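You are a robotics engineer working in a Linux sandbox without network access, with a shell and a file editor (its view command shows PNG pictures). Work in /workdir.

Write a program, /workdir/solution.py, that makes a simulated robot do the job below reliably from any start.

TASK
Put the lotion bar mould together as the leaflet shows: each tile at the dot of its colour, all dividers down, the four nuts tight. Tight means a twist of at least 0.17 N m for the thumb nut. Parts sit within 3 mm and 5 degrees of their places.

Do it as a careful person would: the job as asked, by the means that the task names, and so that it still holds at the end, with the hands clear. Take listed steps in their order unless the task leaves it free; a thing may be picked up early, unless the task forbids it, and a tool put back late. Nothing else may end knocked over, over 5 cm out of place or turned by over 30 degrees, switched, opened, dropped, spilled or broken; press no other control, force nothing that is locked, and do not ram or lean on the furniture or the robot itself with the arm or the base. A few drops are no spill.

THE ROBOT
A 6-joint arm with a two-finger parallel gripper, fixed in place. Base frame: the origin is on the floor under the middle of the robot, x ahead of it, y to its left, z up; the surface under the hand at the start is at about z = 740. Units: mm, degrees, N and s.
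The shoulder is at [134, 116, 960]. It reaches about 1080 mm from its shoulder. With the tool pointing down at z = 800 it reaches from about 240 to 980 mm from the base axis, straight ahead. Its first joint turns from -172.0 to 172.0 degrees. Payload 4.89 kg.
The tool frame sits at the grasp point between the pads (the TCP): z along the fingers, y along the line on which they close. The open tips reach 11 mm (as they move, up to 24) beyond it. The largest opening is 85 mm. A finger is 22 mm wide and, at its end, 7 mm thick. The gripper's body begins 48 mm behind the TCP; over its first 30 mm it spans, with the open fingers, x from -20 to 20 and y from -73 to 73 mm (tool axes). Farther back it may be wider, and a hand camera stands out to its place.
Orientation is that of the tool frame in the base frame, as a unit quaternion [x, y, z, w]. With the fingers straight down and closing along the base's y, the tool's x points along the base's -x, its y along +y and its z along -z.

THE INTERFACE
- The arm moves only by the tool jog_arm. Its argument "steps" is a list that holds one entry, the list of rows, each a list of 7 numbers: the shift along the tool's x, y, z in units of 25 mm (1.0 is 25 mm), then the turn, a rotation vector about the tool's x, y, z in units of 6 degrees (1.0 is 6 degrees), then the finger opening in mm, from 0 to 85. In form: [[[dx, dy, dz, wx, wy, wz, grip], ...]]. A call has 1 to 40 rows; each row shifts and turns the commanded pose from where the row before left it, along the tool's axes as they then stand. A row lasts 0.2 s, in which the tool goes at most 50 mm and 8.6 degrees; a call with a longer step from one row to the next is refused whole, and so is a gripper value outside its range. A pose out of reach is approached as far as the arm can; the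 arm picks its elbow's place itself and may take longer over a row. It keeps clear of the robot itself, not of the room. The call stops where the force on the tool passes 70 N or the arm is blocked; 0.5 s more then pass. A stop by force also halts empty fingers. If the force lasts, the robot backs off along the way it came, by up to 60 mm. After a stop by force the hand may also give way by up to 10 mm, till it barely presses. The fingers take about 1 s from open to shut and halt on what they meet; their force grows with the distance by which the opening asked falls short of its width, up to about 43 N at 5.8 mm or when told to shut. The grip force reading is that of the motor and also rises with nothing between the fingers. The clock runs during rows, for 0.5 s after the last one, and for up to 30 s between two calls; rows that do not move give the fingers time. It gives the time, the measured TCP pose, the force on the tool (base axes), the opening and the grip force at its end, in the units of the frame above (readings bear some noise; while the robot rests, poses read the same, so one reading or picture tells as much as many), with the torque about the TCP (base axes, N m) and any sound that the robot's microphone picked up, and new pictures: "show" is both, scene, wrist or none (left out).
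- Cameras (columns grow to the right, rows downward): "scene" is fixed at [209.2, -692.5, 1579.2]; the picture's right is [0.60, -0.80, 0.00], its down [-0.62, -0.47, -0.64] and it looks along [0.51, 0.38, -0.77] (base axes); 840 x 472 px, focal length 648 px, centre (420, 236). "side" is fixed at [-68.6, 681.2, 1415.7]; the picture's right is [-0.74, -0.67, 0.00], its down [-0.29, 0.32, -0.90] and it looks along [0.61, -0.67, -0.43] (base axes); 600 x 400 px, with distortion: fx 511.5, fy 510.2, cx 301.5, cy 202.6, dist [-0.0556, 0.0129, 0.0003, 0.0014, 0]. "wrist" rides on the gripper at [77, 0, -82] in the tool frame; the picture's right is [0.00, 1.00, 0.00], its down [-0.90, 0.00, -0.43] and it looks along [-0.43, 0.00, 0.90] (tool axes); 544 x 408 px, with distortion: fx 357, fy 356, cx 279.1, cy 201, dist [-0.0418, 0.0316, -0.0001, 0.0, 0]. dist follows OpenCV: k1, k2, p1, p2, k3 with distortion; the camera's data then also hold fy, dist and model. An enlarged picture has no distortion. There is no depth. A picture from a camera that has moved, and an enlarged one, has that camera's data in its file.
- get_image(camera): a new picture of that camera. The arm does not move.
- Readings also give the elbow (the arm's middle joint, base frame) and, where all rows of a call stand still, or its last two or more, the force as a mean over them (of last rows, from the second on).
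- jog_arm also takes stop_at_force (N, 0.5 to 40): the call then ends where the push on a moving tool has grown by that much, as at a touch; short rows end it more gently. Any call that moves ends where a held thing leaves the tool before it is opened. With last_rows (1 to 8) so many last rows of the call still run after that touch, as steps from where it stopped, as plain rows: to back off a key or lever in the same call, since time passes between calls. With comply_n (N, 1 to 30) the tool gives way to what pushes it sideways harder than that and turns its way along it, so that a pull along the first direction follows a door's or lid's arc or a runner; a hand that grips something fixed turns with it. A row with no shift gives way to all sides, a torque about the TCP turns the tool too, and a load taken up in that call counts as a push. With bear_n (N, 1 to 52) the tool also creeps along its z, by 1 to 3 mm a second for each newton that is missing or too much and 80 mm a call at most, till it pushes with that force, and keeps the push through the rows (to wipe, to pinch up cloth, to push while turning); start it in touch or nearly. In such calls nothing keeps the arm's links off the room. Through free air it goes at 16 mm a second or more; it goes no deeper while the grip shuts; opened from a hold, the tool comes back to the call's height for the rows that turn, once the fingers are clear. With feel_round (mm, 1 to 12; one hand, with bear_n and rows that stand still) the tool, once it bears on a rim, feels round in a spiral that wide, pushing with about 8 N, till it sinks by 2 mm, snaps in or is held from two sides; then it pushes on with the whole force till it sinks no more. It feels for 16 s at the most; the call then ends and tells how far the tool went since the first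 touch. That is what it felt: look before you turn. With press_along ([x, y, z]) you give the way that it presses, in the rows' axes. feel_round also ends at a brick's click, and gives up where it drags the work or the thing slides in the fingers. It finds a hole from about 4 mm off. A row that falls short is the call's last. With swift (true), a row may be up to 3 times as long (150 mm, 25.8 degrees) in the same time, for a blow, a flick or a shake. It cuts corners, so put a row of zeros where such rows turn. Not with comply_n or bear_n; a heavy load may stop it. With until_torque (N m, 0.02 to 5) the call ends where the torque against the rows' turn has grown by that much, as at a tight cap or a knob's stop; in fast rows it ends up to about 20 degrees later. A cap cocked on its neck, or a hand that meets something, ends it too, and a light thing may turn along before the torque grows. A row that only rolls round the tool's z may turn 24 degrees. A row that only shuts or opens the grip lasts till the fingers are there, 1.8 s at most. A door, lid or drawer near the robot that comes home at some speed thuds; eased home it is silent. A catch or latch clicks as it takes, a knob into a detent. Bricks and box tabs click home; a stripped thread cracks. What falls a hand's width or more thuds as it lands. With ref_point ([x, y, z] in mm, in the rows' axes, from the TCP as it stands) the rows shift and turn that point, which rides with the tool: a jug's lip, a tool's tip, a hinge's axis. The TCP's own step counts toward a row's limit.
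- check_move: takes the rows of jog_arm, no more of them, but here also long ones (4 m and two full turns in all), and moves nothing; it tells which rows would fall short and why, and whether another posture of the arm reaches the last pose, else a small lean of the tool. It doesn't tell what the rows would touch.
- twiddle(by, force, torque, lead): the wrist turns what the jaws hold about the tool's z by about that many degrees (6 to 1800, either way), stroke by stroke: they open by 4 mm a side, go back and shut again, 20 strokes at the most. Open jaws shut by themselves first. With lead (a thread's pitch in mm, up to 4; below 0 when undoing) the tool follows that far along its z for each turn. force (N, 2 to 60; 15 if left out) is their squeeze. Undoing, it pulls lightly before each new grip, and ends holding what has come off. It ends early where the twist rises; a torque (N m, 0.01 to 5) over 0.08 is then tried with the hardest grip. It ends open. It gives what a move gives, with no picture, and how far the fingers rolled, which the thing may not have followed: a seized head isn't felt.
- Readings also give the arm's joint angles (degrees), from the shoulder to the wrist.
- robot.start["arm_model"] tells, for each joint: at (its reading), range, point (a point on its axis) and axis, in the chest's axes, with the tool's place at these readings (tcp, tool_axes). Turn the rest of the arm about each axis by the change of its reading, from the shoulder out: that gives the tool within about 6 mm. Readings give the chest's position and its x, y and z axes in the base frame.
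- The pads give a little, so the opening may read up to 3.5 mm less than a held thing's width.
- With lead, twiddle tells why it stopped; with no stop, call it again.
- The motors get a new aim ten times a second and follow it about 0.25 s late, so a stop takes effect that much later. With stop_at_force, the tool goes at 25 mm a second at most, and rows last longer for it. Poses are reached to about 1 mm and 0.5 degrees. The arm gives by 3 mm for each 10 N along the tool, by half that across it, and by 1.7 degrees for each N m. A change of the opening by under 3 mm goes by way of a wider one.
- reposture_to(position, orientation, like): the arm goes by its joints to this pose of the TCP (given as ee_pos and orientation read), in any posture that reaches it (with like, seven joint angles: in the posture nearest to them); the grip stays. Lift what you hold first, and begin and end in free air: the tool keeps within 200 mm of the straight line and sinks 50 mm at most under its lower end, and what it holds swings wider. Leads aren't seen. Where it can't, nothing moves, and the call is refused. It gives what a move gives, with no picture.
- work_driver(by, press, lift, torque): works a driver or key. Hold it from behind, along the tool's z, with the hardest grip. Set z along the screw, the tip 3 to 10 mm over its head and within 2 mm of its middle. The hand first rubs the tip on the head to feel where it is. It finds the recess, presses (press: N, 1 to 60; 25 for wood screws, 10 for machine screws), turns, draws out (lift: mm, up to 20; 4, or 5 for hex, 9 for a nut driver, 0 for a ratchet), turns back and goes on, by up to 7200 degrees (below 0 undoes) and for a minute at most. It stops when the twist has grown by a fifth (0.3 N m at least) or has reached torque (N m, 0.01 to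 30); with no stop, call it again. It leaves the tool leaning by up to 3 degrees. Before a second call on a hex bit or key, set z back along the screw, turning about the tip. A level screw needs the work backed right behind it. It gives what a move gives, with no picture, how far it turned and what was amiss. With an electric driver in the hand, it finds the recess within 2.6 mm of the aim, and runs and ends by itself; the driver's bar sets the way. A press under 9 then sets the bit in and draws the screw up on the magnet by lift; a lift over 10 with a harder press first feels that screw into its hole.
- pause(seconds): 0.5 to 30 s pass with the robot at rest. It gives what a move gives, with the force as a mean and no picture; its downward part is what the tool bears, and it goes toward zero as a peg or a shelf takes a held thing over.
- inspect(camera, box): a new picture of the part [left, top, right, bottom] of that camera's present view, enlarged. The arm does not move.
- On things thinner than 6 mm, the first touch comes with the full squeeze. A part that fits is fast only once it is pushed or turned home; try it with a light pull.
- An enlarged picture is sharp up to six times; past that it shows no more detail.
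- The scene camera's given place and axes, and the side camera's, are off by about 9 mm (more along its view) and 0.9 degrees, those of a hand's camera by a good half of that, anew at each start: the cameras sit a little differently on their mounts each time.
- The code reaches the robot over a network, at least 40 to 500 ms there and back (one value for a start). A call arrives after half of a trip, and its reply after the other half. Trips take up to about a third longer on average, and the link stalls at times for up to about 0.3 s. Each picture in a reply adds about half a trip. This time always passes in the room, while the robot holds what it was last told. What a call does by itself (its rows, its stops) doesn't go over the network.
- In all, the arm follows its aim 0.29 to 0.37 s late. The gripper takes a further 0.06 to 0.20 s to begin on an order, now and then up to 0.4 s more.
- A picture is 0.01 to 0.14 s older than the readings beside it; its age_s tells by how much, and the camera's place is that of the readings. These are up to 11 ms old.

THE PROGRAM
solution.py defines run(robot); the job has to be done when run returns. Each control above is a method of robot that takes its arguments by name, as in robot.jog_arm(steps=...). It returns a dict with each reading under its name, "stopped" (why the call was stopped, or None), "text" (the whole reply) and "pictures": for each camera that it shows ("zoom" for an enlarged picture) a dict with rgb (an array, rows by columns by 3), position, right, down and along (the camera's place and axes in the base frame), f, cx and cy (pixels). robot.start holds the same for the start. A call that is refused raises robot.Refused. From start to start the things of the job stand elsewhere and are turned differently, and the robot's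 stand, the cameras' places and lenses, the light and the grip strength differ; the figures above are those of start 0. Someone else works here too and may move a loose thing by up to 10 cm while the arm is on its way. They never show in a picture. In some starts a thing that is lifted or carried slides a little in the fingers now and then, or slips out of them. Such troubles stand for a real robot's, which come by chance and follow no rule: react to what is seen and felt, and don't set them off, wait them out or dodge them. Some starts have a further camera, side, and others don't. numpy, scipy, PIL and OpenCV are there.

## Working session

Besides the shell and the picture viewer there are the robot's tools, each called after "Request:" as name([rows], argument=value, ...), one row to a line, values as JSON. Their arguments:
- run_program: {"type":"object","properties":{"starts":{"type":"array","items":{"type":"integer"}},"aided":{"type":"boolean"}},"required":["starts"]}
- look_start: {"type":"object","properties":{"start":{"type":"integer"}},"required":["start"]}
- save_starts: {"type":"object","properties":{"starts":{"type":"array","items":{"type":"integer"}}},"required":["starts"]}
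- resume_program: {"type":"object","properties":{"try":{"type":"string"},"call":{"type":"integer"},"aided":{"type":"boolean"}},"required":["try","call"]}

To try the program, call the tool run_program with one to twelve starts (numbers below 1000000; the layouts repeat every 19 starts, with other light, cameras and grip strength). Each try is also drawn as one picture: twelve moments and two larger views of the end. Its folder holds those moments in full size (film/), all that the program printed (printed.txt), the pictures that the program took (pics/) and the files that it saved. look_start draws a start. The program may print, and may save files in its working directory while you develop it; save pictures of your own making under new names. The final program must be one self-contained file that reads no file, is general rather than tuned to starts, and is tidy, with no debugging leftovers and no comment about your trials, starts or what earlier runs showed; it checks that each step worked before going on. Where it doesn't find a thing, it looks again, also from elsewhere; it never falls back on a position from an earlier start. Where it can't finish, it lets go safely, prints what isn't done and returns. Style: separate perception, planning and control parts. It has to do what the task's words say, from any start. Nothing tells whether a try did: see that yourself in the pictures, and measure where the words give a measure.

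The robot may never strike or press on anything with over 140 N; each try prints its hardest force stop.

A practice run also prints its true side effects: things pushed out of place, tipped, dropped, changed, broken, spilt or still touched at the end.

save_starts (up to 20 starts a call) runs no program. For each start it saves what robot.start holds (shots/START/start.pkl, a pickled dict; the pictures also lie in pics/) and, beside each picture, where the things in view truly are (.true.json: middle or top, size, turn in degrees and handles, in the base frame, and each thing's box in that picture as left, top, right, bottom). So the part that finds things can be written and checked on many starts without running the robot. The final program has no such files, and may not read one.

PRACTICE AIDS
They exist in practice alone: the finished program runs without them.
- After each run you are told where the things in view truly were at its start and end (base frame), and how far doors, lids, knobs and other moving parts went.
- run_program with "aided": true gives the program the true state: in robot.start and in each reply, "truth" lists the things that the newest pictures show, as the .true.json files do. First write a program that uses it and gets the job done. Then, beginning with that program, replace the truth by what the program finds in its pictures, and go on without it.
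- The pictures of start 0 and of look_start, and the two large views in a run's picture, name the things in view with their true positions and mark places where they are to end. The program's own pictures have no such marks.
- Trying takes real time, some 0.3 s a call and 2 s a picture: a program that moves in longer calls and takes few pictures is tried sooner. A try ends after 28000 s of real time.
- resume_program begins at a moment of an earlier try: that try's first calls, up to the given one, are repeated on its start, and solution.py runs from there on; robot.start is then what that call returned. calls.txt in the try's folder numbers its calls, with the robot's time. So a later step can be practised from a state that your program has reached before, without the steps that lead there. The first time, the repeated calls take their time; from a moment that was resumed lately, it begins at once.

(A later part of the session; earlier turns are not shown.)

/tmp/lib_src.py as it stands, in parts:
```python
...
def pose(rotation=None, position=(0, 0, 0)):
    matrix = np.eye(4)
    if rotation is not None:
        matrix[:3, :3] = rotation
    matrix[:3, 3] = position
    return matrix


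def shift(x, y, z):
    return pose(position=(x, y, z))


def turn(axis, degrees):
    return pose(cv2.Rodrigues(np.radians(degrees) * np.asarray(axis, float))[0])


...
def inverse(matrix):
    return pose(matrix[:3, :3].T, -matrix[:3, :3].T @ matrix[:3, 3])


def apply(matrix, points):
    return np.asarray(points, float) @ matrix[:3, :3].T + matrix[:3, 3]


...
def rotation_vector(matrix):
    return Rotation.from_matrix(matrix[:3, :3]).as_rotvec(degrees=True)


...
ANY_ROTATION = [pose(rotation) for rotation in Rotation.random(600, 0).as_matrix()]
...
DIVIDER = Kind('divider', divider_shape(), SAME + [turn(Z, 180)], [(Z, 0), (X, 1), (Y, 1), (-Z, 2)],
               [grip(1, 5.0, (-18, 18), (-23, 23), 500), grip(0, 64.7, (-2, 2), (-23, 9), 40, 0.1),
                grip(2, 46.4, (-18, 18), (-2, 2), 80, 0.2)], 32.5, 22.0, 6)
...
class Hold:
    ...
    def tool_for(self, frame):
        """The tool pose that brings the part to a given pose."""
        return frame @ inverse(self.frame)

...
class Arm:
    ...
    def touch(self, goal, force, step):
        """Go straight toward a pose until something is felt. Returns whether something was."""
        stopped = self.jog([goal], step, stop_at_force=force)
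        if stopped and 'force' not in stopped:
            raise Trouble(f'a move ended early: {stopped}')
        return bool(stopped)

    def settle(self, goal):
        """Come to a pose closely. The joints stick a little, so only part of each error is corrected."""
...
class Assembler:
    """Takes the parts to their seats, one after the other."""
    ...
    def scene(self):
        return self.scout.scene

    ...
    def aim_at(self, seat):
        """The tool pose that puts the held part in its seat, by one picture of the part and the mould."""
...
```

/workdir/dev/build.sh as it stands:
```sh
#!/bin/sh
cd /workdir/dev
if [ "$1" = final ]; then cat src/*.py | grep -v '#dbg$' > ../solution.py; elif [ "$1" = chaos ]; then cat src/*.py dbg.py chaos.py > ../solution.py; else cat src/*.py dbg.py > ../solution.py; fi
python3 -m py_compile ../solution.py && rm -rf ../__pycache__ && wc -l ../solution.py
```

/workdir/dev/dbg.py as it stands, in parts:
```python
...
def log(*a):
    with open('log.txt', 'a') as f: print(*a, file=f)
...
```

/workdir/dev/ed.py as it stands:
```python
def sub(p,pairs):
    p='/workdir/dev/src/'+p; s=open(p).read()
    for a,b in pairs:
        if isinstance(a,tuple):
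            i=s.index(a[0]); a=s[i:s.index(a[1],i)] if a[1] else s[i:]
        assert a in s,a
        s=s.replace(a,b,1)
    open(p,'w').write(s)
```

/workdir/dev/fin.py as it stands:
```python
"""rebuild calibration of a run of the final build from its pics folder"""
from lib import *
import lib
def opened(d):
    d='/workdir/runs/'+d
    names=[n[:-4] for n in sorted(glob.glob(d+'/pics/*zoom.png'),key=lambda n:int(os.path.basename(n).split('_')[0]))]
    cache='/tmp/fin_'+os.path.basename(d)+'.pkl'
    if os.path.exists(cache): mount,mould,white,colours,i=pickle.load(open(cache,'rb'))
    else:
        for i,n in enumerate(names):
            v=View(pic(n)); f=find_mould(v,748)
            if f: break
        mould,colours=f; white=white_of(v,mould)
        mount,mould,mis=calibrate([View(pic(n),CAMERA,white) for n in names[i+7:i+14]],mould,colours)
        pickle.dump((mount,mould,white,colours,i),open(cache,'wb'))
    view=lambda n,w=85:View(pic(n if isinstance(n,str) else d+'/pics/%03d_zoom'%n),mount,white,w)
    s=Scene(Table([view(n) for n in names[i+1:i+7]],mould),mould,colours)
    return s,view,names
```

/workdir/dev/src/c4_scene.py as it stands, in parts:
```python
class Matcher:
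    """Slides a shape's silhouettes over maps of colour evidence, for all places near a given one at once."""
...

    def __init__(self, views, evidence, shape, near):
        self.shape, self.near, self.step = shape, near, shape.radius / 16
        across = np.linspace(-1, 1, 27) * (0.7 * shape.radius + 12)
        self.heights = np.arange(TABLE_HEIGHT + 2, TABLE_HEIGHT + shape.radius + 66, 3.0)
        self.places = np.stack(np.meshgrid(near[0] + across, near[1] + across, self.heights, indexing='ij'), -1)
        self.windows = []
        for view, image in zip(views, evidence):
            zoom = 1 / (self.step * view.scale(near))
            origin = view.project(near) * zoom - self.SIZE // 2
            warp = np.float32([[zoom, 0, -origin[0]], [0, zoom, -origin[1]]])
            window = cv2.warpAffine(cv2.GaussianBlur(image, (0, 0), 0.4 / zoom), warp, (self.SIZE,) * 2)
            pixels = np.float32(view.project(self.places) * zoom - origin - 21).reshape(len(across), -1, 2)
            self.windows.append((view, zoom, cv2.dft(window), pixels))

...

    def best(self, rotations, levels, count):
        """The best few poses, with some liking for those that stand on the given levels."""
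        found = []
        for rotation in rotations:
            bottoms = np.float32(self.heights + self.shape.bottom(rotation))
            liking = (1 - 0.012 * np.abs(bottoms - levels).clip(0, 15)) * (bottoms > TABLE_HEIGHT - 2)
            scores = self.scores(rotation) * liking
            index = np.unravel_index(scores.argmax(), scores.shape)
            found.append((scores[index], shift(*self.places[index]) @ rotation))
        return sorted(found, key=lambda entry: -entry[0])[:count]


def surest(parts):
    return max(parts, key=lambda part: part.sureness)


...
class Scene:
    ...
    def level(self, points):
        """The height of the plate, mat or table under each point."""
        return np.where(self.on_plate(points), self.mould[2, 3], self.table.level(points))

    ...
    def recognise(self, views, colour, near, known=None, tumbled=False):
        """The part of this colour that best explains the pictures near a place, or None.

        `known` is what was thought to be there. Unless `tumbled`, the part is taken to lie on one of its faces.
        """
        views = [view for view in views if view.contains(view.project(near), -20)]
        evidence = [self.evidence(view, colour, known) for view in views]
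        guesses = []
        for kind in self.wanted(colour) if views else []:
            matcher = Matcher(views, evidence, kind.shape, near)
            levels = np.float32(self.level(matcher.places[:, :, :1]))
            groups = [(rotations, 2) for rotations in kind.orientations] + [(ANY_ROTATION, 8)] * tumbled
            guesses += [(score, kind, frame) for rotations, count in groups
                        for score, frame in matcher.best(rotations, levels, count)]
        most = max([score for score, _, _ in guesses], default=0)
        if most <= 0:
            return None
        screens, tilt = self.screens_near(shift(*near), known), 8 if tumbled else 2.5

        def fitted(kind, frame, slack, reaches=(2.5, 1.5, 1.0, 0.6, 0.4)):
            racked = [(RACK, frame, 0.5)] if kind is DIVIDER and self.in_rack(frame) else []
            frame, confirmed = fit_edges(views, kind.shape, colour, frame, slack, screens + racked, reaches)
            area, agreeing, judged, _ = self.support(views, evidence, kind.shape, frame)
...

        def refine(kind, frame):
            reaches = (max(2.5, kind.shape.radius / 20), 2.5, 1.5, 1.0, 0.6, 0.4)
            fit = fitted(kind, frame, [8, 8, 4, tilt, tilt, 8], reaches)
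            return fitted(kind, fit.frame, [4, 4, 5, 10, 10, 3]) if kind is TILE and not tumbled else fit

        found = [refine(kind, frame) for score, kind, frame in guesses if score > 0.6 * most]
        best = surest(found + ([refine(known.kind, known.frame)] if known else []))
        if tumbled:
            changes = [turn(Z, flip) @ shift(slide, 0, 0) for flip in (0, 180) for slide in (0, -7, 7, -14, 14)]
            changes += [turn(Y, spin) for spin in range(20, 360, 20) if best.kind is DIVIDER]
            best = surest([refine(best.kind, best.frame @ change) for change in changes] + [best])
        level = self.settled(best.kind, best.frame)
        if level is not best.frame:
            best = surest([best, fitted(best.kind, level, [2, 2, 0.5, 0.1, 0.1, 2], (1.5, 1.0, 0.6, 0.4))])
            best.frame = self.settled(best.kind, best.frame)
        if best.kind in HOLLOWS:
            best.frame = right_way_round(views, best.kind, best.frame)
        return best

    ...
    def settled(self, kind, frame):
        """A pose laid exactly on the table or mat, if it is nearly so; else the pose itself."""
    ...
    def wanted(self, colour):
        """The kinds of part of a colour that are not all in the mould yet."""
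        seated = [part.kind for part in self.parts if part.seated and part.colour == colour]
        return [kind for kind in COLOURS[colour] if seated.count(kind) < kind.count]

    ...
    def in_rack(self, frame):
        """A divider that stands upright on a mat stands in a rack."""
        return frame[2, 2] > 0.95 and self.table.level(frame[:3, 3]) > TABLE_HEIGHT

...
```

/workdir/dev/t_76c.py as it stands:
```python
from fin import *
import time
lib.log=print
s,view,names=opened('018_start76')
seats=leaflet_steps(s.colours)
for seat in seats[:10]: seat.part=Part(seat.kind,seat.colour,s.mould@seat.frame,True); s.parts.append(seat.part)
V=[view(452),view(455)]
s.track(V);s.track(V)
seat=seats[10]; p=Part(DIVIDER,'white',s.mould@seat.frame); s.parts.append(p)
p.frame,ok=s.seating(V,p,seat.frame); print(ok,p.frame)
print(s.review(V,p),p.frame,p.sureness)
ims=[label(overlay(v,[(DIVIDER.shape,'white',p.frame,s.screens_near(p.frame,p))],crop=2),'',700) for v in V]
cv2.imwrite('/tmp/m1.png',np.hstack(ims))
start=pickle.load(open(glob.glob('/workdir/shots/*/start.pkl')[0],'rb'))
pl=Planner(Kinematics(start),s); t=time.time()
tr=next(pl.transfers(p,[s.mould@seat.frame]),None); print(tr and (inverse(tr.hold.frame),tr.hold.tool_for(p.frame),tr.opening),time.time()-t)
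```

View /tmp/m1.png

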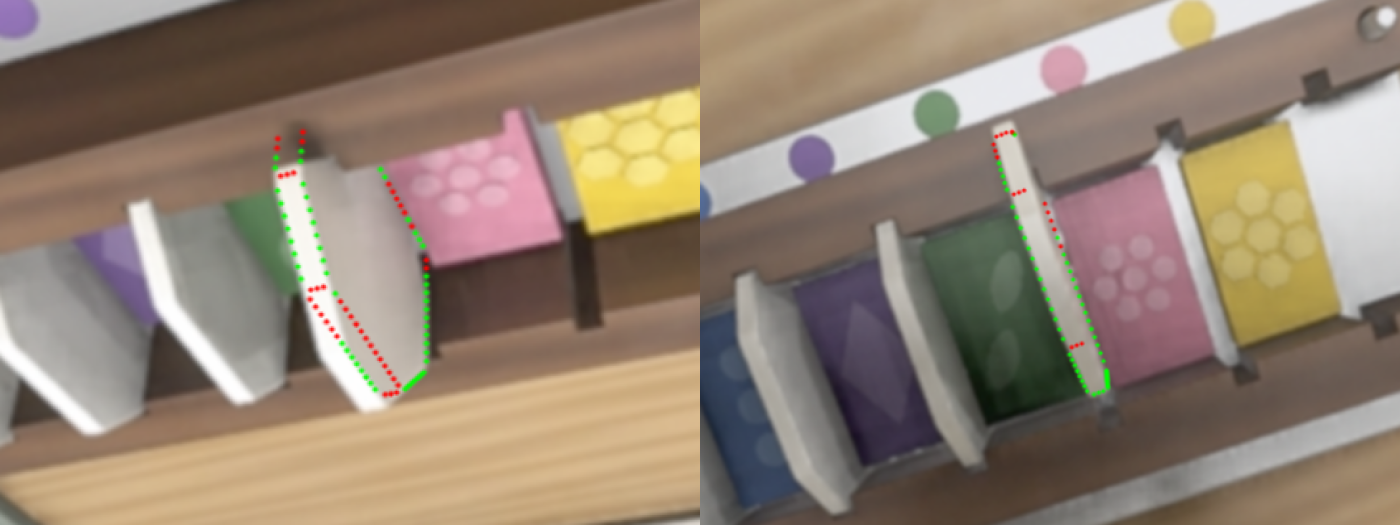

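```bash
cd /workdir/dev; export OMP_NUM_THREADS=1; V=1 python3 t_76c.py | head -70
```

```text
  track 5 0 [-0.05 -0.08] 0.04 [0.11 0.23]
  track 5 0 [0. 0.] 0.04 [0.11 0.23]
  check white divider [-0.57  0.33 10.68] [ 1.02 -0.08  1.2 ] 0.41 0.45 0.45 0.42 0.38 0.43 0.34 0.37
False [[   1.     -0.02   -0.    681.29]
 [   0.02    1.     -0.02 -229.6 ]
 [   0.      0.02    1.    782.37]
 [   0.      0.      0.      1.  ]]
      divider [ 714.1 -255.8  771.7] [0.11 0.   0.3  0.9  0.93]
      divider [ 716.4 -257.7  772.3] [0.25 0.   0.28 0.93 0.9 ]
      divider [ 671.9 -229.4  783.1] [0.86 1.   0.55 0.88 0.99]
      divider [ 676.4 -233.7  779.9] [1.17 1.   0.35 0.88 0.99]
      divider [ 663.4 -230.5  799.3] [0.33 1.   0.3  1.03 0.88]
      divider [ 662.7 -230.1  800.8] [0.38 1.   0.26 1.   0.85]
      divider [ 714.1 -255.7  772.9] [0.49 2.   0.27 0.94 0.89]
      divider [ 707.1 -258.   774.1] [0.51 2.   0.35 0.92 0.93]
      divider [ 671.7 -229.8  783.2] [1.1  0.   0.6  0.88 0.99]
      divider [ 714.8 -255.8  771.2] [3.06 0.   0.32 0.81 0.93]
      divider [ 716.8 -258.1  772. ] [0.98 0.   0.27 0.84 0.9 ]
      divider [ 673.5 -229.5  782.8] [3.99 1.   0.53 0.82 0.99]
      divider [ 674.6 -233.3  780. ] [6.96 1.   0.36 0.82 0.98]
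      divider [ 663.4 -230.5  799.3] [0.61 1.   0.3  0.94 0.88]
      divider [ 663.5 -230.   800.4] [2.04 1.   0.26 0.92 0.87]
      divider [ 714.1 -255.9  773. ] [1.29 2.   0.29 0.87 0.88]
      divider [ 706.9 -258.1  774.2] [1.25 2.   0.35 0.84 0.93]
      divider [ 662.8 -224.8  787.5] [45.75  1.    0.29  0.91  0.95]
      divider [ 663.3 -225.   788.1] [35.36  1.    0.44  0.84  0.97]
      divider [ 662.6 -226.9  786.4] [29.83  1.    0.46  0.84  0.98]
      divider [ 675.  -223.2  775.6] [49.73  2.    0.25  0.97  0.97]
      divider [ 676.  -232.4  776.3] [42.01  2.    0.56  0.9   0.96]
      divider [ 662.  -227.   783.3] [26.9   1.    0.29  0.91  0.95]
      divider [ 659.5 -230.9  822.1] [40.95  1.    0.24  0.86  0.7 ]
      divider [ 667.7 -223.8  783.1] [45.5   0.    0.28  0.94  0.94]
      divider [ 675.1 -230.3  784.1] [5.14 0.   0.52 0.78 0.97]
      divider [ 676.2 -232.5  776. ] [42.19  2.    0.56  0.89  0.96]
      divider [ 680.4 -232.2  779.9] [38.77  2.    0.46  0.86  0.88]
      divider [ 671.8 -232.   772. ] [41.6   2.    0.42  0.85  0.97]
      divider [ 686.7 -231.8  785.9] [43.61  2.    0.43  0.76  0.7 ]
      divider [ 667.7 -232.5  763.8] [41.89  1.    0.39  0.67  0.96]
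      divider [ 676.2 -232.5  776. ] [42.2   2.    0.56  0.89  0.96]
      divider [ 671.8 -232.   772.1] [41.74  2.    0.42  0.85  0.97]
      divider [ 680.3 -232.2  779.9] [39.14  2.    0.47  0.87  0.88]
      divider [ 667.7 -232.5  763.8] [41.89  1.    0.39  0.67  0.96]
      divider [ 686.7 -231.8  785.8] [43.56  2.    0.44  0.76  0.7 ]
      divider [ 672.7 -231.8  778.2] [20.47  2.    0.41  0.91  0.94]
      divider [ 676.3 -232.1  775.6] [6.93 2.   0.42 0.83 0.94]
      divider [ 674.4 -229.8  778.9] [20.95  2.    0.41  0.78  0.98]
      divider [ 673.8 -230.9  778.2] [40.54  2.    0.49  0.74  0.97]
      divider [ 677.9 -231.7  773.9] [30.92  1.    0.34  0.81  0.97]
      divider [ 676.2 -230.8  773.5] [13.66  1.    0.36  0.83  0.97]
      divider [ 674.2 -230.8  780.8] [8.24 1.   0.44 0.76 0.89]
      divider [ 677.5 -232.4  776.4] [29.59  1.    0.51  0.86  0.97]
      divider [ 675.4 -232.3  777.6] [41.98  0.    0.55  0.88  0.97]
      divider [ 676.5 -232.3  779.2] [25.23  0.    0.51  0.88  0.96]
      divider [ 672.  -229.8  782.9] [1.83 0.   0.59 0.81 0.99]
      divider [ 673.  -229.8  781.6] [19.38  0.    0.5   0.8   0.99]
      divider [ 675.5 -230.7  777.5] [39.43  0.    0.44  0.76  0.98]
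      divider [ 675.7 -231.7  778.7] [29.68  1.    0.34  0.81  0.97]
      divider [ 677.5 -230.6  778.5] [12.45  1.    0.31  0.84  0.97]
      divider [ 676.9 -231.5  777.7] [7.79 1.   0.4  0.84 0.99]
      divider [ 677.6 -232.5  776.2] [30.76  1.    0.45  0.88  0.98]
  tumbled 0.53 0.48
  review True white [ 681.3 -229.6  782.4] ('divider', array([ 671.7, -229.8,  783.2]), array([1.1, 0. ])) 0.53
      divider [ 804.9 -593.7  771.9] [0.02 0.   0.69 0.87 0.9 ]
      divider [ 801.8 -592.8  770.9] [0.23 0.   0.68 0.85 0.87]
      divider [ 783.8 -578.9  780.2] [0.18 1.   0.46 0.81 0.79]
      divider [ 783.3 -578.6  779.9] [0.16 1.   0.51 0.81 0.79]
      divider [ 795.3 -594.8  772.1] [0.1  2.   0.57 0.83 0.91]
      divider [ 794.4 -597.4  771.8] [0.15 2.   0.51 0.83 0.92]
      divider [ 804.8 -593.5  772.2] [0.   0.   0.66 0.87 0.91]
found white [ 814. -618.  765.] ('divider', array([ 805., -594.,  772.]), 0.6)
```

```bash
cd /workdir/dev; export OMP_NUM_THREADS=1; cat > /tmp/e.py <<'E'
from ed import sub
sub('c4_scene.py',[(("        if tumbled:\n            changes","        level = self.settled("),'''        if tumbled and best.kind is DIVIDER:
            spins = [pose(best.frame[:3, :3]) @ turn(Y, spin) for spin in range(0, 360, 20)]
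            best = surest([refine(DIVIDER, frame) for _, frame in matcher.best(spins, levels, len(spins))] + [best])
        if tumbled:
            best = surest([refine(best.kind, best.frame @ turn(Z, flip) @ shift(slide, 0, 0))
                           for flip in (0, 180) for slide in (0, -7, 7, -14, 14)] + [best])
''')])
E
PYTHONPATH=. python3 /tmp/e.py; V=1 python3 t_76c.py | tail -n +34 | head -70
```

```text
      divider [ 675.8 -229.4  787.1] [44.34  1.    0.87  0.91  0.99]
      divider [ 666.  -229.5  787. ] [40.1   0.    0.66  0.82  0.98]
      divider [ 676.  -229.4  787. ] [44.68  1.    0.88  0.91  0.99]
      divider [ 667.3 -230.2  785.4] [33.91  1.    0.47  0.78  0.98]
      divider [ 666.3 -229.9  783.5] [40.72  2.    0.44  0.82  0.98]
      divider [ 665.6 -229.4  786.7] [34.97  1.    0.68  0.81  0.99]
      divider [ 676.1 -229.4  783.5] [12.12  1.    0.49  0.85  0.98]
      divider [ 676.2 -230.3  783.7] [32.18  1.    0.51  0.82  0.95]
      divider [ 667.8 -229.3  788.1] [19.1   0.    0.55  0.83  0.97]
      divider [ 666.1 -227.7  782.4] [8.57 1.   0.47 0.8  0.96]
      divider [ 678.9 -231.   783.5] [5.8  1.   0.44 0.74 0.91]
      divider [ 665.8 -229.1  784. ] [5.51 1.   0.53 0.75 0.93]
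      divider [ 673.3 -229.5  786.8] [25.48  0.    0.55  0.86  0.99]
      divider [ 666.9 -229.5  783.6] [27.44  2.    0.45  0.81  0.95]
      divider [ 676.8 -229.5  786. ] [44.49  2.    0.64  0.86  0.97]
      divider [ 678.2 -231.3  779.6] [20.22  2.    0.39  0.87  0.97]
      divider [ 663.5 -230.   792.2] [4.17 0.   0.42 0.79 0.98]
      divider [ 674.9 -232.4  773.4] [8.4  2.   0.43 0.83 0.96]
      divider [ 676.  -229.4  787. ] [44.57  1.    0.87  0.91  0.99]
      divider [ 675.9 -229.4  787.1] [44.56  1.    0.88  0.91  0.99]
      divider [ 676.1 -229.4  786.9] [44.59  1.    0.88  0.91  0.99]
      divider [ 665.7 -229.   797.2] [43.98  1.    0.52  0.77  0.97]
      divider [ 685.6 -228.4  777. ] [44.9   1.    0.52  0.78  0.98]
      divider [ 676.  -229.4  787. ] [44.57  1.    0.87  0.91  0.99]
      divider [ 676.1 -229.4  786.9] [44.59  1.    0.88  0.91  0.99]
      divider [ 675.9 -229.4  787.1] [44.56  1.    0.88  0.91  0.99]
      divider [ 685.6 -228.4  777. ] [44.89  1.    0.52  0.78  0.98]
      divider [ 665.7 -229.   797.2] [43.98  1.    0.52  0.77  0.97]
  tumbled 0.53 0.72
  review True white [ 681.3 -229.6  782.4] ('divider', array([ 675.9, -229.4,  787.1]), array([44.6,  1. ])) 0.72
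      divider [ 804.9 -593.7  771.9] [0.02 0.   0.69 0.87 0.9 ]
      divider [ 801.8 -592.8  770.9] [0.23 0.   0.68 0.85 0.87]
      divider [ 783.8 -578.9  780.2] [0.18 1.   0.46 0.81 0.79]
      divider [ 783.3 -578.6  779.9] [0.16 1.   0.51 0.81 0.79]
      divider [ 795.3 -594.8  772.1] [0.1  2.   0.57 0.83 0.91]
      divider [ 794.4 -597.4  771.8] [0.15 2.   0.51 0.83 0.92]
      divider [ 804.8 -593.5  772.2] [0.   0.   0.66 0.87 0.91]
found white [ 814. -618.  765.] ('divider', array([ 805., -594.,  772.]), 0.6)
True [[   0.7    -0.02    0.71  675.88]
 [   0.01    1.      0.01 -229.37]
 [  -0.71    0.      0.7   787.12]
 [   0.      0.      0.      1.  ]] 0.7224647817067464
(array([[-0.97,  0.  ,  0.26, -6.6 ],
       [ 0.  ,  1.  ,  0.  ,  0.  ],
       [-0.26,  0.  , -0.97, 24.63],
       [ 0.  ,  0.  ,  0.  ,  1.  ]]), array([[  -0.86,   -0.02,   -0.51,  688.79],
       [  -0.01,    1.  ,   -0.01, -229.19],
       [   0.51,    0.  ,   -0.86,  809.11],
       [   0.  ,    0.  ,    0.  ,    1.  ]]), 23.0) 1.0540471076965332
```

```bash
cd /workdir/dev; export OMP_NUM_THREADS=1; cat > /tmp/e.py <<'E'
from ed import sub
sub('c4_scene.py',[
("def __init__(self, views, evidence, shape, near):","def __init__(self, views, evidence, shape, near, level):"),
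("        self.windows = []\n","        self.levels, self.windows = np.float32(level(self.places[:, :, :1])), []\n"),
('''    def best(self, rotations, levels, count):
        """The best few poses, with some liking for those that stand on the given levels."""''','''    def best(self, rotations, count=None):
        """The best few poses, or one for each rotation, with some liking for those that stand on what is below."""'''),
("np.abs(bottoms - levels)","np.abs(bottoms - self.levels)"),
(("        guesses = []\n","        most = max("),'''        kinds, guesses = self.wanted(colour) if views else [], []
        matchers = {kind: Matcher(views, evidence, kind.shape, near, self.level) for kind in kinds}
        for kind, matcher in matchers.items():
            groups = [(rotations, 2) for rotations in kind.orientations] + [(ANY_ROTATION, 8)] * tumbled
            guesses += [(score, kind, frame) for group in groups for score, frame in matcher.best(*group)]
'''),
("for _, frame in matcher.best(spins, levels, len(spins))]","for _, frame in matchers[DIVIDER].best(spins)]"),
])
E
PYTHONPATH=. python3 /tmp/e.py; python3 t_76c.py | grep review
cp chaos.py chaos_drop.py; cat > chaos.py <<'E'

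_rng = np.random.default_rng()
_seen, _mode = set(), [None]
_pick, _insert, _fill = Assembler.pick, Assembler.insert, Assembler.fill
def fill_(self, seat):
    _mode[0] = None
    if seat.kind is DIVIDER and seat.name not in _seen:
        _mode[0] = _rng.choice(['slide', 'turn', 'drop', 'side', 'none'], p=[0.42, 0.14, 0.14, 0.15, 0.15])
    _seen.add(seat.name)
    _fill(self, seat)
def pick(self, transfer):
    hold, delta = transfer.hold, pose()
    if hold.part.kind is DIVIDER and self.scene.in_rack(hold.part.frame):
        tool = hold.tool_for(hold.part.frame)
        if _mode[0] == 'slide':
            delta = shift(*-tool[2, :3] * _rng.uniform(3, 17))
        if _mode[0] == 'side':
            delta = shift(*-tool[2, :3] * _rng.uniform(0, 8)) @ shift(_rng.choice([-1, 1]) * _rng.uniform(1, 3), 0, 0)
        if _mode[0] == 'turn':
            delta = shift(0, 0, 12) @ turn(Y, _rng.choice([-1, 1]) * _rng.uniform(3, 20)) @ shift(0, 0, -12)
        if _mode[0] in ('slide', 'turn', 'side'):
            log('CHAOS', _mode[0], delta[:3, 3].round(1), rotation_vector(delta).round(1)); _mode[0] = None
    hold.frame = delta @ hold.frame
    try: _pick(self, transfer)
    finally: hold.frame = inverse(delta) @ hold.frame
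def insert(self, seat):
    if _mode[0] != 'drop':
        return _insert(self, seat)
    _mode[0] = None
    off = apply(pose(self.scene.mould[:3, :3]), (_rng.choice([-1, 1]) * _rng.uniform(4, 14), _rng.uniform(-0.5, 0.5), 0))
    above = shift(*off) @ shift(0, 0, 36) @ self.aim_at(seat)
    self.arm.settle(above)
    self.arm.touch(shift(0, 0, -6) @ above, 3, 1.0)
    log('CHAOS drop', off.round(1))
Assembler.fill, Assembler.pick, Assembler.insert = fill_, pick, insert
E
./build.sh chaos
```

```text
  review True white [ 681.3 -229.6  782.4] ('divider', array([ 675.9, -229.4,  787.1]), array([44.6,  1. ])) 0.72
2255 ../solution.py
```

Request:
run_program(starts=[0,1,2,3,4,5,6,76], aided=true)

```text
start 0: the program ran to its end; ended at 2065 s after 646 calls; force stops 0; side effects: none; picture: runs/019_start0/film.png
truly, at the start (base frame, mm): mould base middle [683.0, -248.0, 766.0], turned -90.0 degrees; purple stamp tile middle [633.0, -453.0, 754.0], turned -90.0 degrees; yellow stamp tile middle [633.0, -528.0, 754.0], turned -90.0 degrees; blue stamp tile middle [633.0, -603.0, 754.0], turned -90.0 degrees; green stamp tile middle [708.0, -488.0, 754.0], turned -90.0 degrees; pink stamp tile middle [708.0, -568.0, 754.0], turned -90.0 degrees; grooved wall middle [723.0, -42.0, 765.0], turned 0.0 degrees; grooved wall middle [723.0, 23.0, 765.0], turned 0.0 degrees; divider plate middle [798.0, -433.0, 772.0], turned -90.0 degrees; divider plate middle [798.0, -471.0, 772.0], turned -90.0 degrees; divider plate middle [798.0, -509.0, 772.0], turned -90.0 degrees; divider plate middle [798.0, -547.0, 772.0], turned -90.0 degrees; divider plate middle [798.0, -585.0, 772.0], turned -90.0 degrees; divider plate middle [798.0, -623.0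, 772.0], turned -90.0 degrees; thumb nut middle [633.0, 102.0, 762.0], turned 180.0 degrees; thumb nut middle [693.0, 102.0, 762.0], turned 180.0 degrees
truly, at the end (base frame, mm): mould base middle [682.0, -248.0, 766.0], turned -90.0 degrees; purple stamp tile middle [683.0, -284.0, 753.0], turned -90.0 degrees; yellow stamp tile middle [682.0, -173.0, 753.0], turned -90.0 degrees; blue stamp tile middle [682.0, -322.0, 753.0], turned -90.0 degrees; green stamp tile middle [683.0, -248.0, 753.0], turned -90.0 degrees; pink stamp tile middle [683.0, -210.0, 753.0], turned -90.0 degrees; grooved wall middle [721.0, -247.0, 764.0], turned 90.0 degrees; grooved wall middle [643.0, -248.0, 764.0], turned -90.0 degrees; divider plate middle [683.0, -340.0, 771.0], turned -90.0 degrees; divider plate middle [683.0, -303.0, 771.0], turned -89.0 degrees; divider plate middle [682.0, -266.0, 771.0], turned -90.0 degrees; divider plate middle [681.0, -229.0, 771.0], turned -90.0 degrees; divider plate middle [683.0, -192.0, 771.0], turned -89.0 degrees; divider plate middle [681.0, -155.0, 771.0], turned -89.0 degrees; thumb nut middle [643.0, -357.0, 794.0], turned 162.0 degrees; thumb nut middle [721.0, -357.0, 794.0], turned 162.0 degrees
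While fitting the green tile: a move ended early: stopped in row 15: the held thing left the tool; the commanded pose is now the measured one.
While fitting the divider 5: it does not sit right.
While fitting the divider 6: it has shifted too far in the fingers.
Tightened nut 1 to 0.25 N m.
Tightened nut 2 to 0.25 N m.
Tightened nut 3 to 0.25 N m.
Tightened nut 4 to 0.25 N m.
The mould is assembled.

start 1: the program ran to its end; ended at 1994 s after 671 calls; force stops 0; side effects: none; picture: runs/019_start1/film.png
truly, at the start (base frame, mm): mould base middle [583.0, -298.0, 766.0], turned -90.0 degrees; purple stamp tile middle [533.0, -503.0, 754.0], turned -90.0 degrees; yellow stamp tile middle [533.0, -578.0, 754.0], turned -90.0 degrees; blue stamp tile middle [533.0, -653.0, 754.0], turned -90.0 degrees; green stamp tile middle [608.0, -538.0, 754.0], turned -90.0 degrees; pink stamp tile middle [608.0, -618.0, 754.0], turned -90.0 degrees; grooved wall middle [623.0, -92.0, 765.0], turned 0.0 degrees; grooved wall middle [623.0, -27.0, 765.0], turned 0.0 degrees; divider plate middle [698.0, -483.0, 772.0], turned -90.0 degrees; divider plate middle [698.0, -521.0, 772.0], turned -90.0 degrees; divider plate middle [698.0, -559.0, 772.0], turned -90.0 degrees; divider plate middle [698.0, -597.0, 772.0], turned -90.0 degrees; divider plate middle [698.0, -635.0, 772.0], turned -90.0 degrees; divider plate middle [698.0, -673.0, 772.0], turned -90.0 degrees; thumb nut middle [345.0, -143.0, 753.0], turned -159.0 degrees; thumb nut middle [593.0, 52.0, 762.0], turned 180.0 degrees
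truly, at the end (base frame, mm): mould base middle [582.0, -298.0, 766.0], turned -90.0 degrees; purple stamp tile middle [582.0, -334.0, 753.0], turned -90.0 degrees; yellow stamp tile middle [582.0, -224.0, 753.0], turned -89.0 degrees; blue stamp tile middle [582.0, -372.0, 753.0], turned -89.0 degrees; green stamp tile middle [582.0, -297.0, 753.0], turned -89.0 degrees; pink stamp tile middle [582.0, -261.0, 753.0], turned -89.0 degrees; grooved wall middle [621.0, -297.0, 764.0], turned 90.0 degrees; grooved wall middle [543.0, -298.0, 764.0], turned -90.0 degrees; divider plate middle [582.0, -390.0, 771.0], turned -89.0 degrees; divider plate middle [581.0, -353.0, 771.0], turned -89.0 degrees; divider plate middle [582.0, -316.0, 771.0], turned -89.0 degrees; divider plate middle [583.0, -279.0, 771.0], turned -89.0 degrees; divider plate middle [582.0, -242.0, 771.0], turned -89.0 degrees; divider plate middle [583.0, -206.0, 771.0], turned -89.0 degrees; thumb nut middle [543.0, -407.0, 794.0], turned 127.0 degrees; thumb nut middle [621.0, -189.0, 794.0], turned 164.0 degrees
While fitting the divider 2: it does not sit right.
Tightened nut 1 to 0.25 N m.
Tightened nut 2 to 0.25 N m.
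Tightened nut 3 to 0.25 N m.
Tightened nut 4 to 0.25 N m.
The mould is assembled.

start 2: the program ran to its end; ended at 2321 s after 823 calls; force stops 0; side effects: none; picture: runs/019_start2/film.png
truly, at the start (base frame, mm): mould base middle [583.0, -198.0, 766.0], turned -90.0 degrees; purple stamp tile middle [533.0, -403.0, 754.0], turned -90.0 degrees; yellow stamp tile middle [533.0, -478.0, 754.0], turned -90.0 degrees; blue stamp tile middle [533.0, -553.0, 754.0], turned -90.0 degrees; green stamp tile middle [608.0, -438.0, 754.0], turned -90.0 degrees; pink stamp tile middle [608.0, -518.0, 754.0], turned -90.0 degrees; grooved wall middle [616.0, 0.0, 765.0], turned 1.0 degrees; grooved wall middle [615.0, 65.0, 765.0], turned 1.0 degrees; divider plate middle [698.0, -383.0, 772.0], turned -90.0 degrees; divider plate middle [698.0, -421.0, 772.0], turned -90.0 degrees; divider plate middle [698.0, -459.0, 772.0], turned -90.0 degrees; divider plate middle [698.0, -497.0, 772.0], turned -90.0 degrees; divider plate middle [698.0, -535.0, 772.0], turned -90.0 degrees; divider plate middle [698.0, -573.0, 772.0], turned -90.0 degrees; thumb nut middle [524.0, 142.0, 762.0], turned -179.0 degrees; thumb nut middle [584.0, 143.0, 762.0], turned -179.0 degrees
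truly, at the end (base frame, mm): mould base middle [583.0, -198.0, 766.0], turned -90.0 degrees; purple stamp tile middle [583.0, -236.0, 753.0], turned -90.0 degrees; yellow stamp tile middle [583.0, -125.0, 753.0], turned -90.0 degrees; blue stamp tile middle [582.0, -273.0, 753.0], turned -90.0 degrees; green stamp tile middle [583.0, -199.0, 753.0], turned -90.0 degrees; pink stamp tile middle [582.0, -162.0, 753.0], turned -90.0 degrees; grooved wall middle [621.0, -199.0, 764.0], turned -90.0 degrees; grooved wall middle [544.0, -198.0, 764.0], turned -90.0 degrees; divider plate middle [582.0, -291.0, 771.0], turned -91.0 degrees; divider plate middle [583.0, -106.0, 771.0], turned -91.0 degrees; divider plate middle [582.0, -254.0, 771.0], turned -91.0 degrees; divider plate middle [584.0, -217.0, 771.0], turned -91.0 degrees; divider plate middle [582.0, -180.0, 771.0], turned -91.0 degrees; divider plate middle [584.0, -143.0, 771.0], turned -90.0 degrees; thumb nut middle [543.0, -307.0, 794.0], turned 74.0 degrees; thumb nut middle [622.0, -90.0, 794.0], turned 161.0 degrees
While fitting the blue tile: it is no longer where it was seen.
While fitting the purple tile: a move ended early: stopped in row 5: the held thing left the tool; the commanded pose is now the measured one.
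While fitting the far wall: a move ended early: stopped in row 9: the held thing left the tool; the commanded pose is now the measured one.
While fitting the divider 2: a move ended early: stopped in row 16: the held thing left the tool; the commanded pose is now the measured one.
While fitting the divider 2: the fingers did not shut on it as planned.
While fitting the divider 4: it does not sit right.
Tightened nut 1 to 0.25 N m.
While fitting the nut 2: a move ended early: stopped in row 9: the held thing left the tool; the commanded pose is now the measured one.
Tightened nut 2 to 0.25 N m.
Tightened nut 3 to 0.25 N m.
Tightened nut 4 to 0.25 N m.
The mould is assembled.

start 3: the program ran to its end; ended at 2234 s after 779 calls; force stops 0; side effects: none; picture: runs/019_start3/film.png
truly, at the start (base frame, mm): mould base middle [683.0, -198.0, 766.0], turned -90.0 degrees; purple stamp tile middle [629.0, -421.0, 754.0], turned -91.0 degrees; yellow stamp tile middle [628.0, -496.0, 754.0], turned -91.0 degrees; blue stamp tile middle [627.0, -571.0, 754.0], turned -91.0 degrees; green stamp tile middle [703.0, -457.0, 754.0], turned -91.0 degrees; pink stamp tile middle [709.0, -581.0, 754.0], turned -78.0 degrees; grooved wall middle [817.0, -169.0, 756.0], turned 90.0 degrees; grooved wall middle [723.0, 78.0, 765.0], turned 2.0 degrees; divider plate middle [794.0, -403.0, 772.0], turned -91.0 degrees; divider plate middle [793.0, -441.0, 772.0], turned -91.0 degrees; divider plate middle [793.0, -479.0, 772.0], turned -91.0 degrees; divider plate middle [792.0, -517.0, 772.0], turned -91.0 degrees; divider plate middle [792.0, -555.0, 772.0], turned -91.0 degrees; divider plate middle [791.0, -593.0, 772.0], turned -91.0 degrees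; thumb nut middle [631.0, 154.0, 762.0], turned -178.0 degrees; thumb nut middle [691.0, 156.0, 762.0], turned -178.0 degrees
truly, at the end (base frame, mm): mould base middle [679.0, -198.0, 766.0], turned -91.0 degrees; purple stamp tile middle [679.0, -235.0, 753.0], turned -91.0 degrees; yellow stamp tile middle [680.0, -125.0, 753.0], turned -91.0 degrees; blue stamp tile middle [678.0, -272.0, 753.0], turned -91.0 degrees; green stamp tile middle [679.0, -198.0, 753.0], turned -91.0 degrees; pink stamp tile middle [680.0, -161.0, 753.0], turned -91.0 degrees; grooved wall middle [717.0, -200.0, 764.0], turned 89.0 degrees; grooved wall middle [640.0, -198.0, 764.0], turned -91.0 degrees; divider plate middle [678.0, -291.0, 771.0], turned -91.0 degrees; divider plate middle [678.0, -254.0, 771.0], turned -91.0 degrees; divider plate middle [678.0, -217.0, 771.0], turned -91.0 degrees; divider plate middle [680.0, -180.0, 771.0], turned -91.0 degrees; divider plate middle [680.0, -143.0, 771.0], turned -91.0 degrees; divider plate middle [680.0, -107.0, 771.0], turned -91.0 degrees; thumb nut middle [638.0, -307.0, 794.0], turned 159.0 degrees; thumb nut middle [716.0, -308.0, 794.0], turned 157.0 degrees
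While fitting the blue tile: a move ended early: stopped in row 25: the held thing left the tool; the commanded pose is now the measured one.
While fitting the near wall: it is no longer where it was seen.
While fitting the divider 2: it does not sit right.
While fitting the divider 3: it does not sit right.
While fitting the divider 5: it does not sit right.
While fitting the divider 6: a move ended early: stopped in row 16: the held thing left the tool; the commanded pose is now the measured one.
Tightened nut 1 to 0.25 N m.
While fitting the nut 2: a move ended early: stopped in row 12: the held thing left the tool; the commanded pose is now the measured one.
Tightened nut 2 to 0.25 N m.
Tightened nut 3 to 0.25 N m.
Tightened nut 4 to 0.25 N m.
The mould is assembled.

start 4: the program ran to its end; ended at 2018 s after 634 calls; force stops 0; side effects: none; picture: runs/019_start4/film.png
truly, at the start (base frame, mm): mould base middle [583.0, -298.0, 766.0], turned -90.0 degrees; purple stamp tile middle [535.0, -504.0, 754.0], turned -92.0 degrees; yellow stamp tile middle [533.0, -579.0, 754.0], turned -92.0 degrees; blue stamp tile middle [531.0, -654.0, 754.0], turned -92.0 degrees; green stamp tile middle [609.0, -542.0, 754.0], turned -92.0 degrees; pink stamp tile middle [648.0, -718.0, 751.0], turned 101.0 degrees; grooved wall middle [623.0, -92.0, 765.0], turned 0.0 degrees; grooved wall middle [623.0, -27.0, 765.0], turned 0.0 degrees; divider plate middle [701.0, -489.0, 772.0], turned -92.0 degrees; divider plate middle [700.0, -527.0, 772.0], turned -92.0 degrees; divider plate middle [698.0, -565.0, 772.0], turned -92.0 degrees; divider plate middle [697.0, -603.0, 772.0], turned -92.0 degrees; divider plate middle [696.0, -641.0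, 772.0], turned -92.0 degrees; divider plate middle [695.0, -679.0, 772.0], turned -92.0 degrees; thumb nut middle [436.0, -22.0, 753.0], turned 94.0 degrees; thumb nut middle [593.0, 52.0, 762.0], turned 180.0 degrees
truly, at the end (base frame, mm): mould base middle [582.0, -298.0, 766.0], turned -90.0 degrees; purple stamp tile middle [582.0, -335.0, 753.0], turned -90.0 degrees; yellow stamp tile middle [582.0, -224.0, 753.0], turned -89.0 degrees; blue stamp tile middle [582.0, -372.0, 753.0], turned -90.0 degrees; green stamp tile middle [582.0, -298.0, 753.0], turned -90.0 degrees; pink stamp tile middle [582.0, -261.0, 753.0], turned 91.0 degrees; grooved wall middle [620.0, -298.0, 764.0], turned 90.0 degrees; grooved wall middle [543.0, -299.0, 764.0], turned -90.0 degrees; divider plate middle [583.0, -391.0, 771.0], turned -89.0 degrees; divider plate middle [582.0, -354.0, 771.0], turned -89.0 degrees; divider plate middle [581.0, -317.0, 771.0], turned -89.0 degrees; divider plate middle [581.0, -280.0, 771.0], turned -89.0 degrees; divider plate middle [582.0, -243.0, 771.0], turned -89.0 degrees; divider plate middle [581.0, -206.0, 771.0], turned -89.0 degrees; thumb nut middle [543.0, -407.0, 794.0], turned 13.0 degrees; thumb nut middle [621.0, -407.0, 794.0], turned 86.0 degrees
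While fitting the blue tile: a move ended early: stopped in row 4: the held thing left the tool; the commanded pose is now the measured one.
While fitting the divider 4: it does not sit right.
While fitting the divider 6: a move ended early: stopped in row 14: the held thing left the tool; the commanded pose is now the measured one.
Tightened nut 1 to 0.25 N m.
Tightened nut 2 to 0.25 N m.
Tightened nut 3 to 0.24 N m.
Tightened nut 4 to 0.24 N m.
The mould is assembled.

start 5: the program ran to its end; ended at 2230 s after 715 calls; force stops 0; side effects: none; picture: runs/019_start5/film.png
truly, at the start (base frame, mm): mould base middle [583.0, -198.0, 766.0], turned -90.0 degrees; purple stamp tile middle [517.0, -452.0, 754.0], turned -83.0 degrees; yellow stamp tile middle [527.0, -527.0, 754.0], turned -83.0 degrees; blue stamp tile middle [537.0, -601.0, 754.0], turned -83.0 degrees; green stamp tile middle [596.0, -477.0, 754.0], turned -83.0 degrees; pink stamp tile middle [606.0, -557.0, 754.0], turned -83.0 degrees; grooved wall middle [713.0, -185.0, 756.0], turned 83.0 degrees; grooved wall middle [775.0, 204.0, 750.0], turned 114.0 degrees; divider plate middle [678.0, -411.0, 772.0], turned -83.0 degrees; divider plate middle [683.0, -449.0, 772.0], turned -83.0 degrees; divider plate middle [688.0, -487.0, 772.0], turned -83.0 degrees; divider plate middle [693.0, -524.0, 772.0], turned -83.0 degrees; divider plate middle [698.0, -562.0, 772.0], turned -83.0 degrees; divider plate middle [703.0, -600.0, 772.0], turned -83.0 degrees; thumb nut middle [521.0, 151.0, 762.0], turned -180.0 degrees; thumb nut middle [581.0, 151.0, 762.0], turned -180.0 degrees
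truly, at the end (base frame, mm): mould base middle [583.0, -198.0, 766.0], turned -90.0 degrees; purple stamp tile middle [583.0, -235.0, 753.0], turned -89.0 degrees; yellow stamp tile middle [583.0, -124.0, 753.0], turned -89.0 degrees; blue stamp tile middle [583.0, -271.0, 753.0], turned -90.0 degrees; green stamp tile middle [583.0, -198.0, 753.0], turned -89.0 degrees; pink stamp tile middle [583.0, -161.0, 753.0], turned -89.0 degrees; grooved wall middle [621.0, -197.0, 764.0], turned 90.0 degrees; grooved wall middle [544.0, -198.0, 764.0], turned 90.0 degrees; divider plate middle [584.0, -290.0, 771.0], turned -89.0 degrees; divider plate middle [583.0, -253.0, 771.0], turned -89.0 degrees; divider plate middle [582.0, -217.0, 771.0], turned 91.0 degrees; divider plate middle [583.0, -179.0, 771.0], turned -89.0 degrees; divider plate middle [582.0, -143.0, 771.0], turned -89.0 degrees; divider plate middle [583.0, -106.0, 771.0], turned -89.0 degrees; thumb nut middle [622.0, -89.0, 794.0], turned 175.0 degrees; thumb nut middle [622.0, -307.0, 794.0], turned 166.0 degrees
While fitting the divider 3: a move ended early: stopped in row 9: the held thing left the tool; the commanded pose is now the measured one.
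While fitting the divider 6: it does not sit right.
Tightened nut 1 to 0.23 N m.
Tightened nut 2 to 0.23 N m.
While fitting the nut 3: a move ended early: stopped in row 17: the held thing left the tool; the commanded pose is now the measured one.
Tightened nut 3 to 0.25 N m.
Tightened nut 4 to 0.25 N m.
The mould is assembled.

start 6: the program ran to its end; ended at 2213 s after 769 calls; force stops 0; side effects: none; picture: runs/019_start6/film.png
truly, at the start (base frame, mm): mould base middle [683.0, -198.0, 766.0], turned -90.0 degrees; purple stamp tile middle [632.0, -427.0, 754.0], turned -91.0 degrees; yellow stamp tile middle [630.0, -502.0, 754.0], turned -91.0 degrees; blue stamp tile middle [628.0, -577.0, 754.0], turned -91.0 degrees; green stamp tile middle [706.0, -464.0, 754.0], turned -91.0 degrees; pink stamp tile middle [704.0, -544.0, 754.0], turned -91.0 degrees; grooved wall middle [811.0, -127.0, 762.0], turned -86.0 degrees; grooved wall middle [723.0, 73.0, 765.0], turned 0.0 degrees; divider plate middle [797.0, -411.0, 772.0], turned -91.0 degrees; divider plate middle [796.0, -449.0, 772.0], turned -91.0 degrees; divider plate middle [795.0, -487.0, 772.0], turned -91.0 degrees; divider plate middle [794.0, -525.0, 772.0], turned -91.0 degrees; divider plate middle [793.0, -563.0, 772.0], turned -91.0 degrees; divider plate middle [792.0, -601.0, 772.0], turned -91.0 degrees; thumb nut middle [633.0, 152.0, 762.0], turned -180.0 degrees; thumb nut middle [693.0, 152.0, 762.0], turned -180.0 degrees
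truly, at the end (base frame, mm): mould base middle [681.0, -198.0, 766.0], turned -90.0 degrees; purple stamp tile middle [681.0, -236.0, 753.0], turned -90.0 degrees; yellow stamp tile middle [681.0, -125.0, 753.0], turned -90.0 degrees; blue stamp tile middle [681.0, -272.0, 753.0], turned -91.0 degrees; green stamp tile middle [681.0, -198.0, 753.0], turned -90.0 degrees; pink stamp tile middle [681.0, -161.0, 753.0], turned -90.0 degrees; grooved wall middle [720.0, -199.0, 764.0], turned 90.0 degrees; grooved wall middle [642.0, -199.0, 764.0], turned -90.0 degrees; divider plate middle [681.0, -291.0, 771.0], turned -90.0 degrees; divider plate middle [680.0, -254.0, 771.0], turned -90.0 degrees; divider plate middle [682.0, -217.0, 771.0], turned -90.0 degrees; divider plate middle [681.0, -180.0, 771.0], turned -90.0 degrees; divider plate middle [681.0, -143.0, 771.0], turned -90.0 degrees; divider plate middle [680.0, -107.0, 771.0], turned -91.0 degrees; thumb nut middle [642.0, -308.0, 794.0], turned -134.0 degrees; thumb nut middle [720.0, -307.0, 794.0], turned 162.0 degrees
While fitting the pink tile: the fingers did not shut on it as planned.
While fitting the near wall: a move ended early: stopped in row 10: the held thing left the tool; the commanded pose is now the measured one.
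While fitting the divider 4: it does not sit right.
While fitting the divider 6: it does not sit right.
While fitting the nut 1: a move ended early: stopped in row 11: the held thing left the tool; the commanded pose is now the measured one.
Tightened nut 1 to 0.25 N m.
Tightened nut 2 to 0.25 N m.
Tightened nut 3 to 0.25 N m.
While fitting the nut 4: a move ended early: stopped in row 13: the held thing left the tool; the commanded pose is now the measured one.
Tightened nut 4 to 0.25 N m.
The mould is assembled.

start 76: the program ran to its end; ended at 1840 s after 591 calls; force stops 0; side effects: none; picture: runs/019_start76/film.png
truly, at the start (base frame, mm): mould base middle [683.0, -248.0, 766.0], turned -90.0 degrees; purple stamp tile middle [633.0, -453.0, 754.0], turned -90.0 degrees; yellow stamp tile middle [633.0, -528.0, 754.0], turned -90.0 degrees; blue stamp tile middle [633.0, -603.0, 754.0], turned -90.0 degrees; green stamp tile middle [708.0, -488.0, 754.0], turned -90.0 degrees; pink stamp tile middle [708.0, -568.0, 754.0], turned -90.0 degrees; grooved wall middle [723.0, -42.0, 765.0], turned 0.0 degrees; grooved wall middle [723.0, 23.0, 765.0], turned 0.0 degrees; divider plate middle [798.0, -433.0, 772.0], turned -90.0 degrees; divider plate middle [798.0, -471.0, 772.0], turned -90.0 degrees; divider plate middle [798.0, -509.0, 772.0], turned -90.0 degrees; divider plate middle [798.0, -547.0, 772.0], turned -90.0 degrees; divider plate middle [798.0, -585.0, 772.0], turned -90.0 degrees; divider plate middle [798.0, -623.0, 772.0], turned -90.0 degrees; thumb nut middle [633.0, 102.0, 762.0], turned 180.0 degrees; thumb nut middle [693.0, 102.0, 762.0], turned 180.0 degrees
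truly, at the end (base frame, mm): mould base middle [682.0, -248.0, 766.0], turned -90.0 degrees; purple stamp tile middle [682.0, -284.0, 753.0], turned -90.0 degrees; yellow stamp tile middle [681.0, -174.0, 753.0], turned -90.0 degrees; blue stamp tile middle [682.0, -321.0, 753.0], turned -90.0 degrees; green stamp tile middle [681.0, -247.0, 753.0], turned -90.0 degrees; pink stamp tile middle [682.0, -211.0, 753.0], turned -90.0 degrees; grooved wall middle [720.0, -248.0, 764.0], turned 90.0 degrees; grooved wall middle [643.0, -248.0, 764.0], turned -90.0 degrees; divider plate middle [682.0, -340.0, 771.0], turned -90.0 degrees; divider plate middle [681.0, -303.0, 771.0], turned -90.0 degrees; divider plate middle [681.0, -266.0, 771.0], turned -90.0 degrees; divider plate middle [681.0, -229.0, 771.0], turned -90.0 degrees; divider plate middle [681.0, -193.0, 771.0], turned -90.0 degrees; divider plate middle [683.0, -156.0, 771.0], turned -90.0 degrees; thumb nut middle [643.0, -357.0, 794.0], turned 164.0 degrees; thumb nut middle [721.0, -357.0, 794.0], turned 163.0 degrees
While fitting the blue tile: the fingers did not shut on it as planned.
Tightened nut 1 to 0.23 N m.
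Tightened nut 2 to 0.22 N m.
Tightened nut 3 to 0.22 N m.
Tightened nut 4 to 0.21 N m.
The mould is assembled.
```

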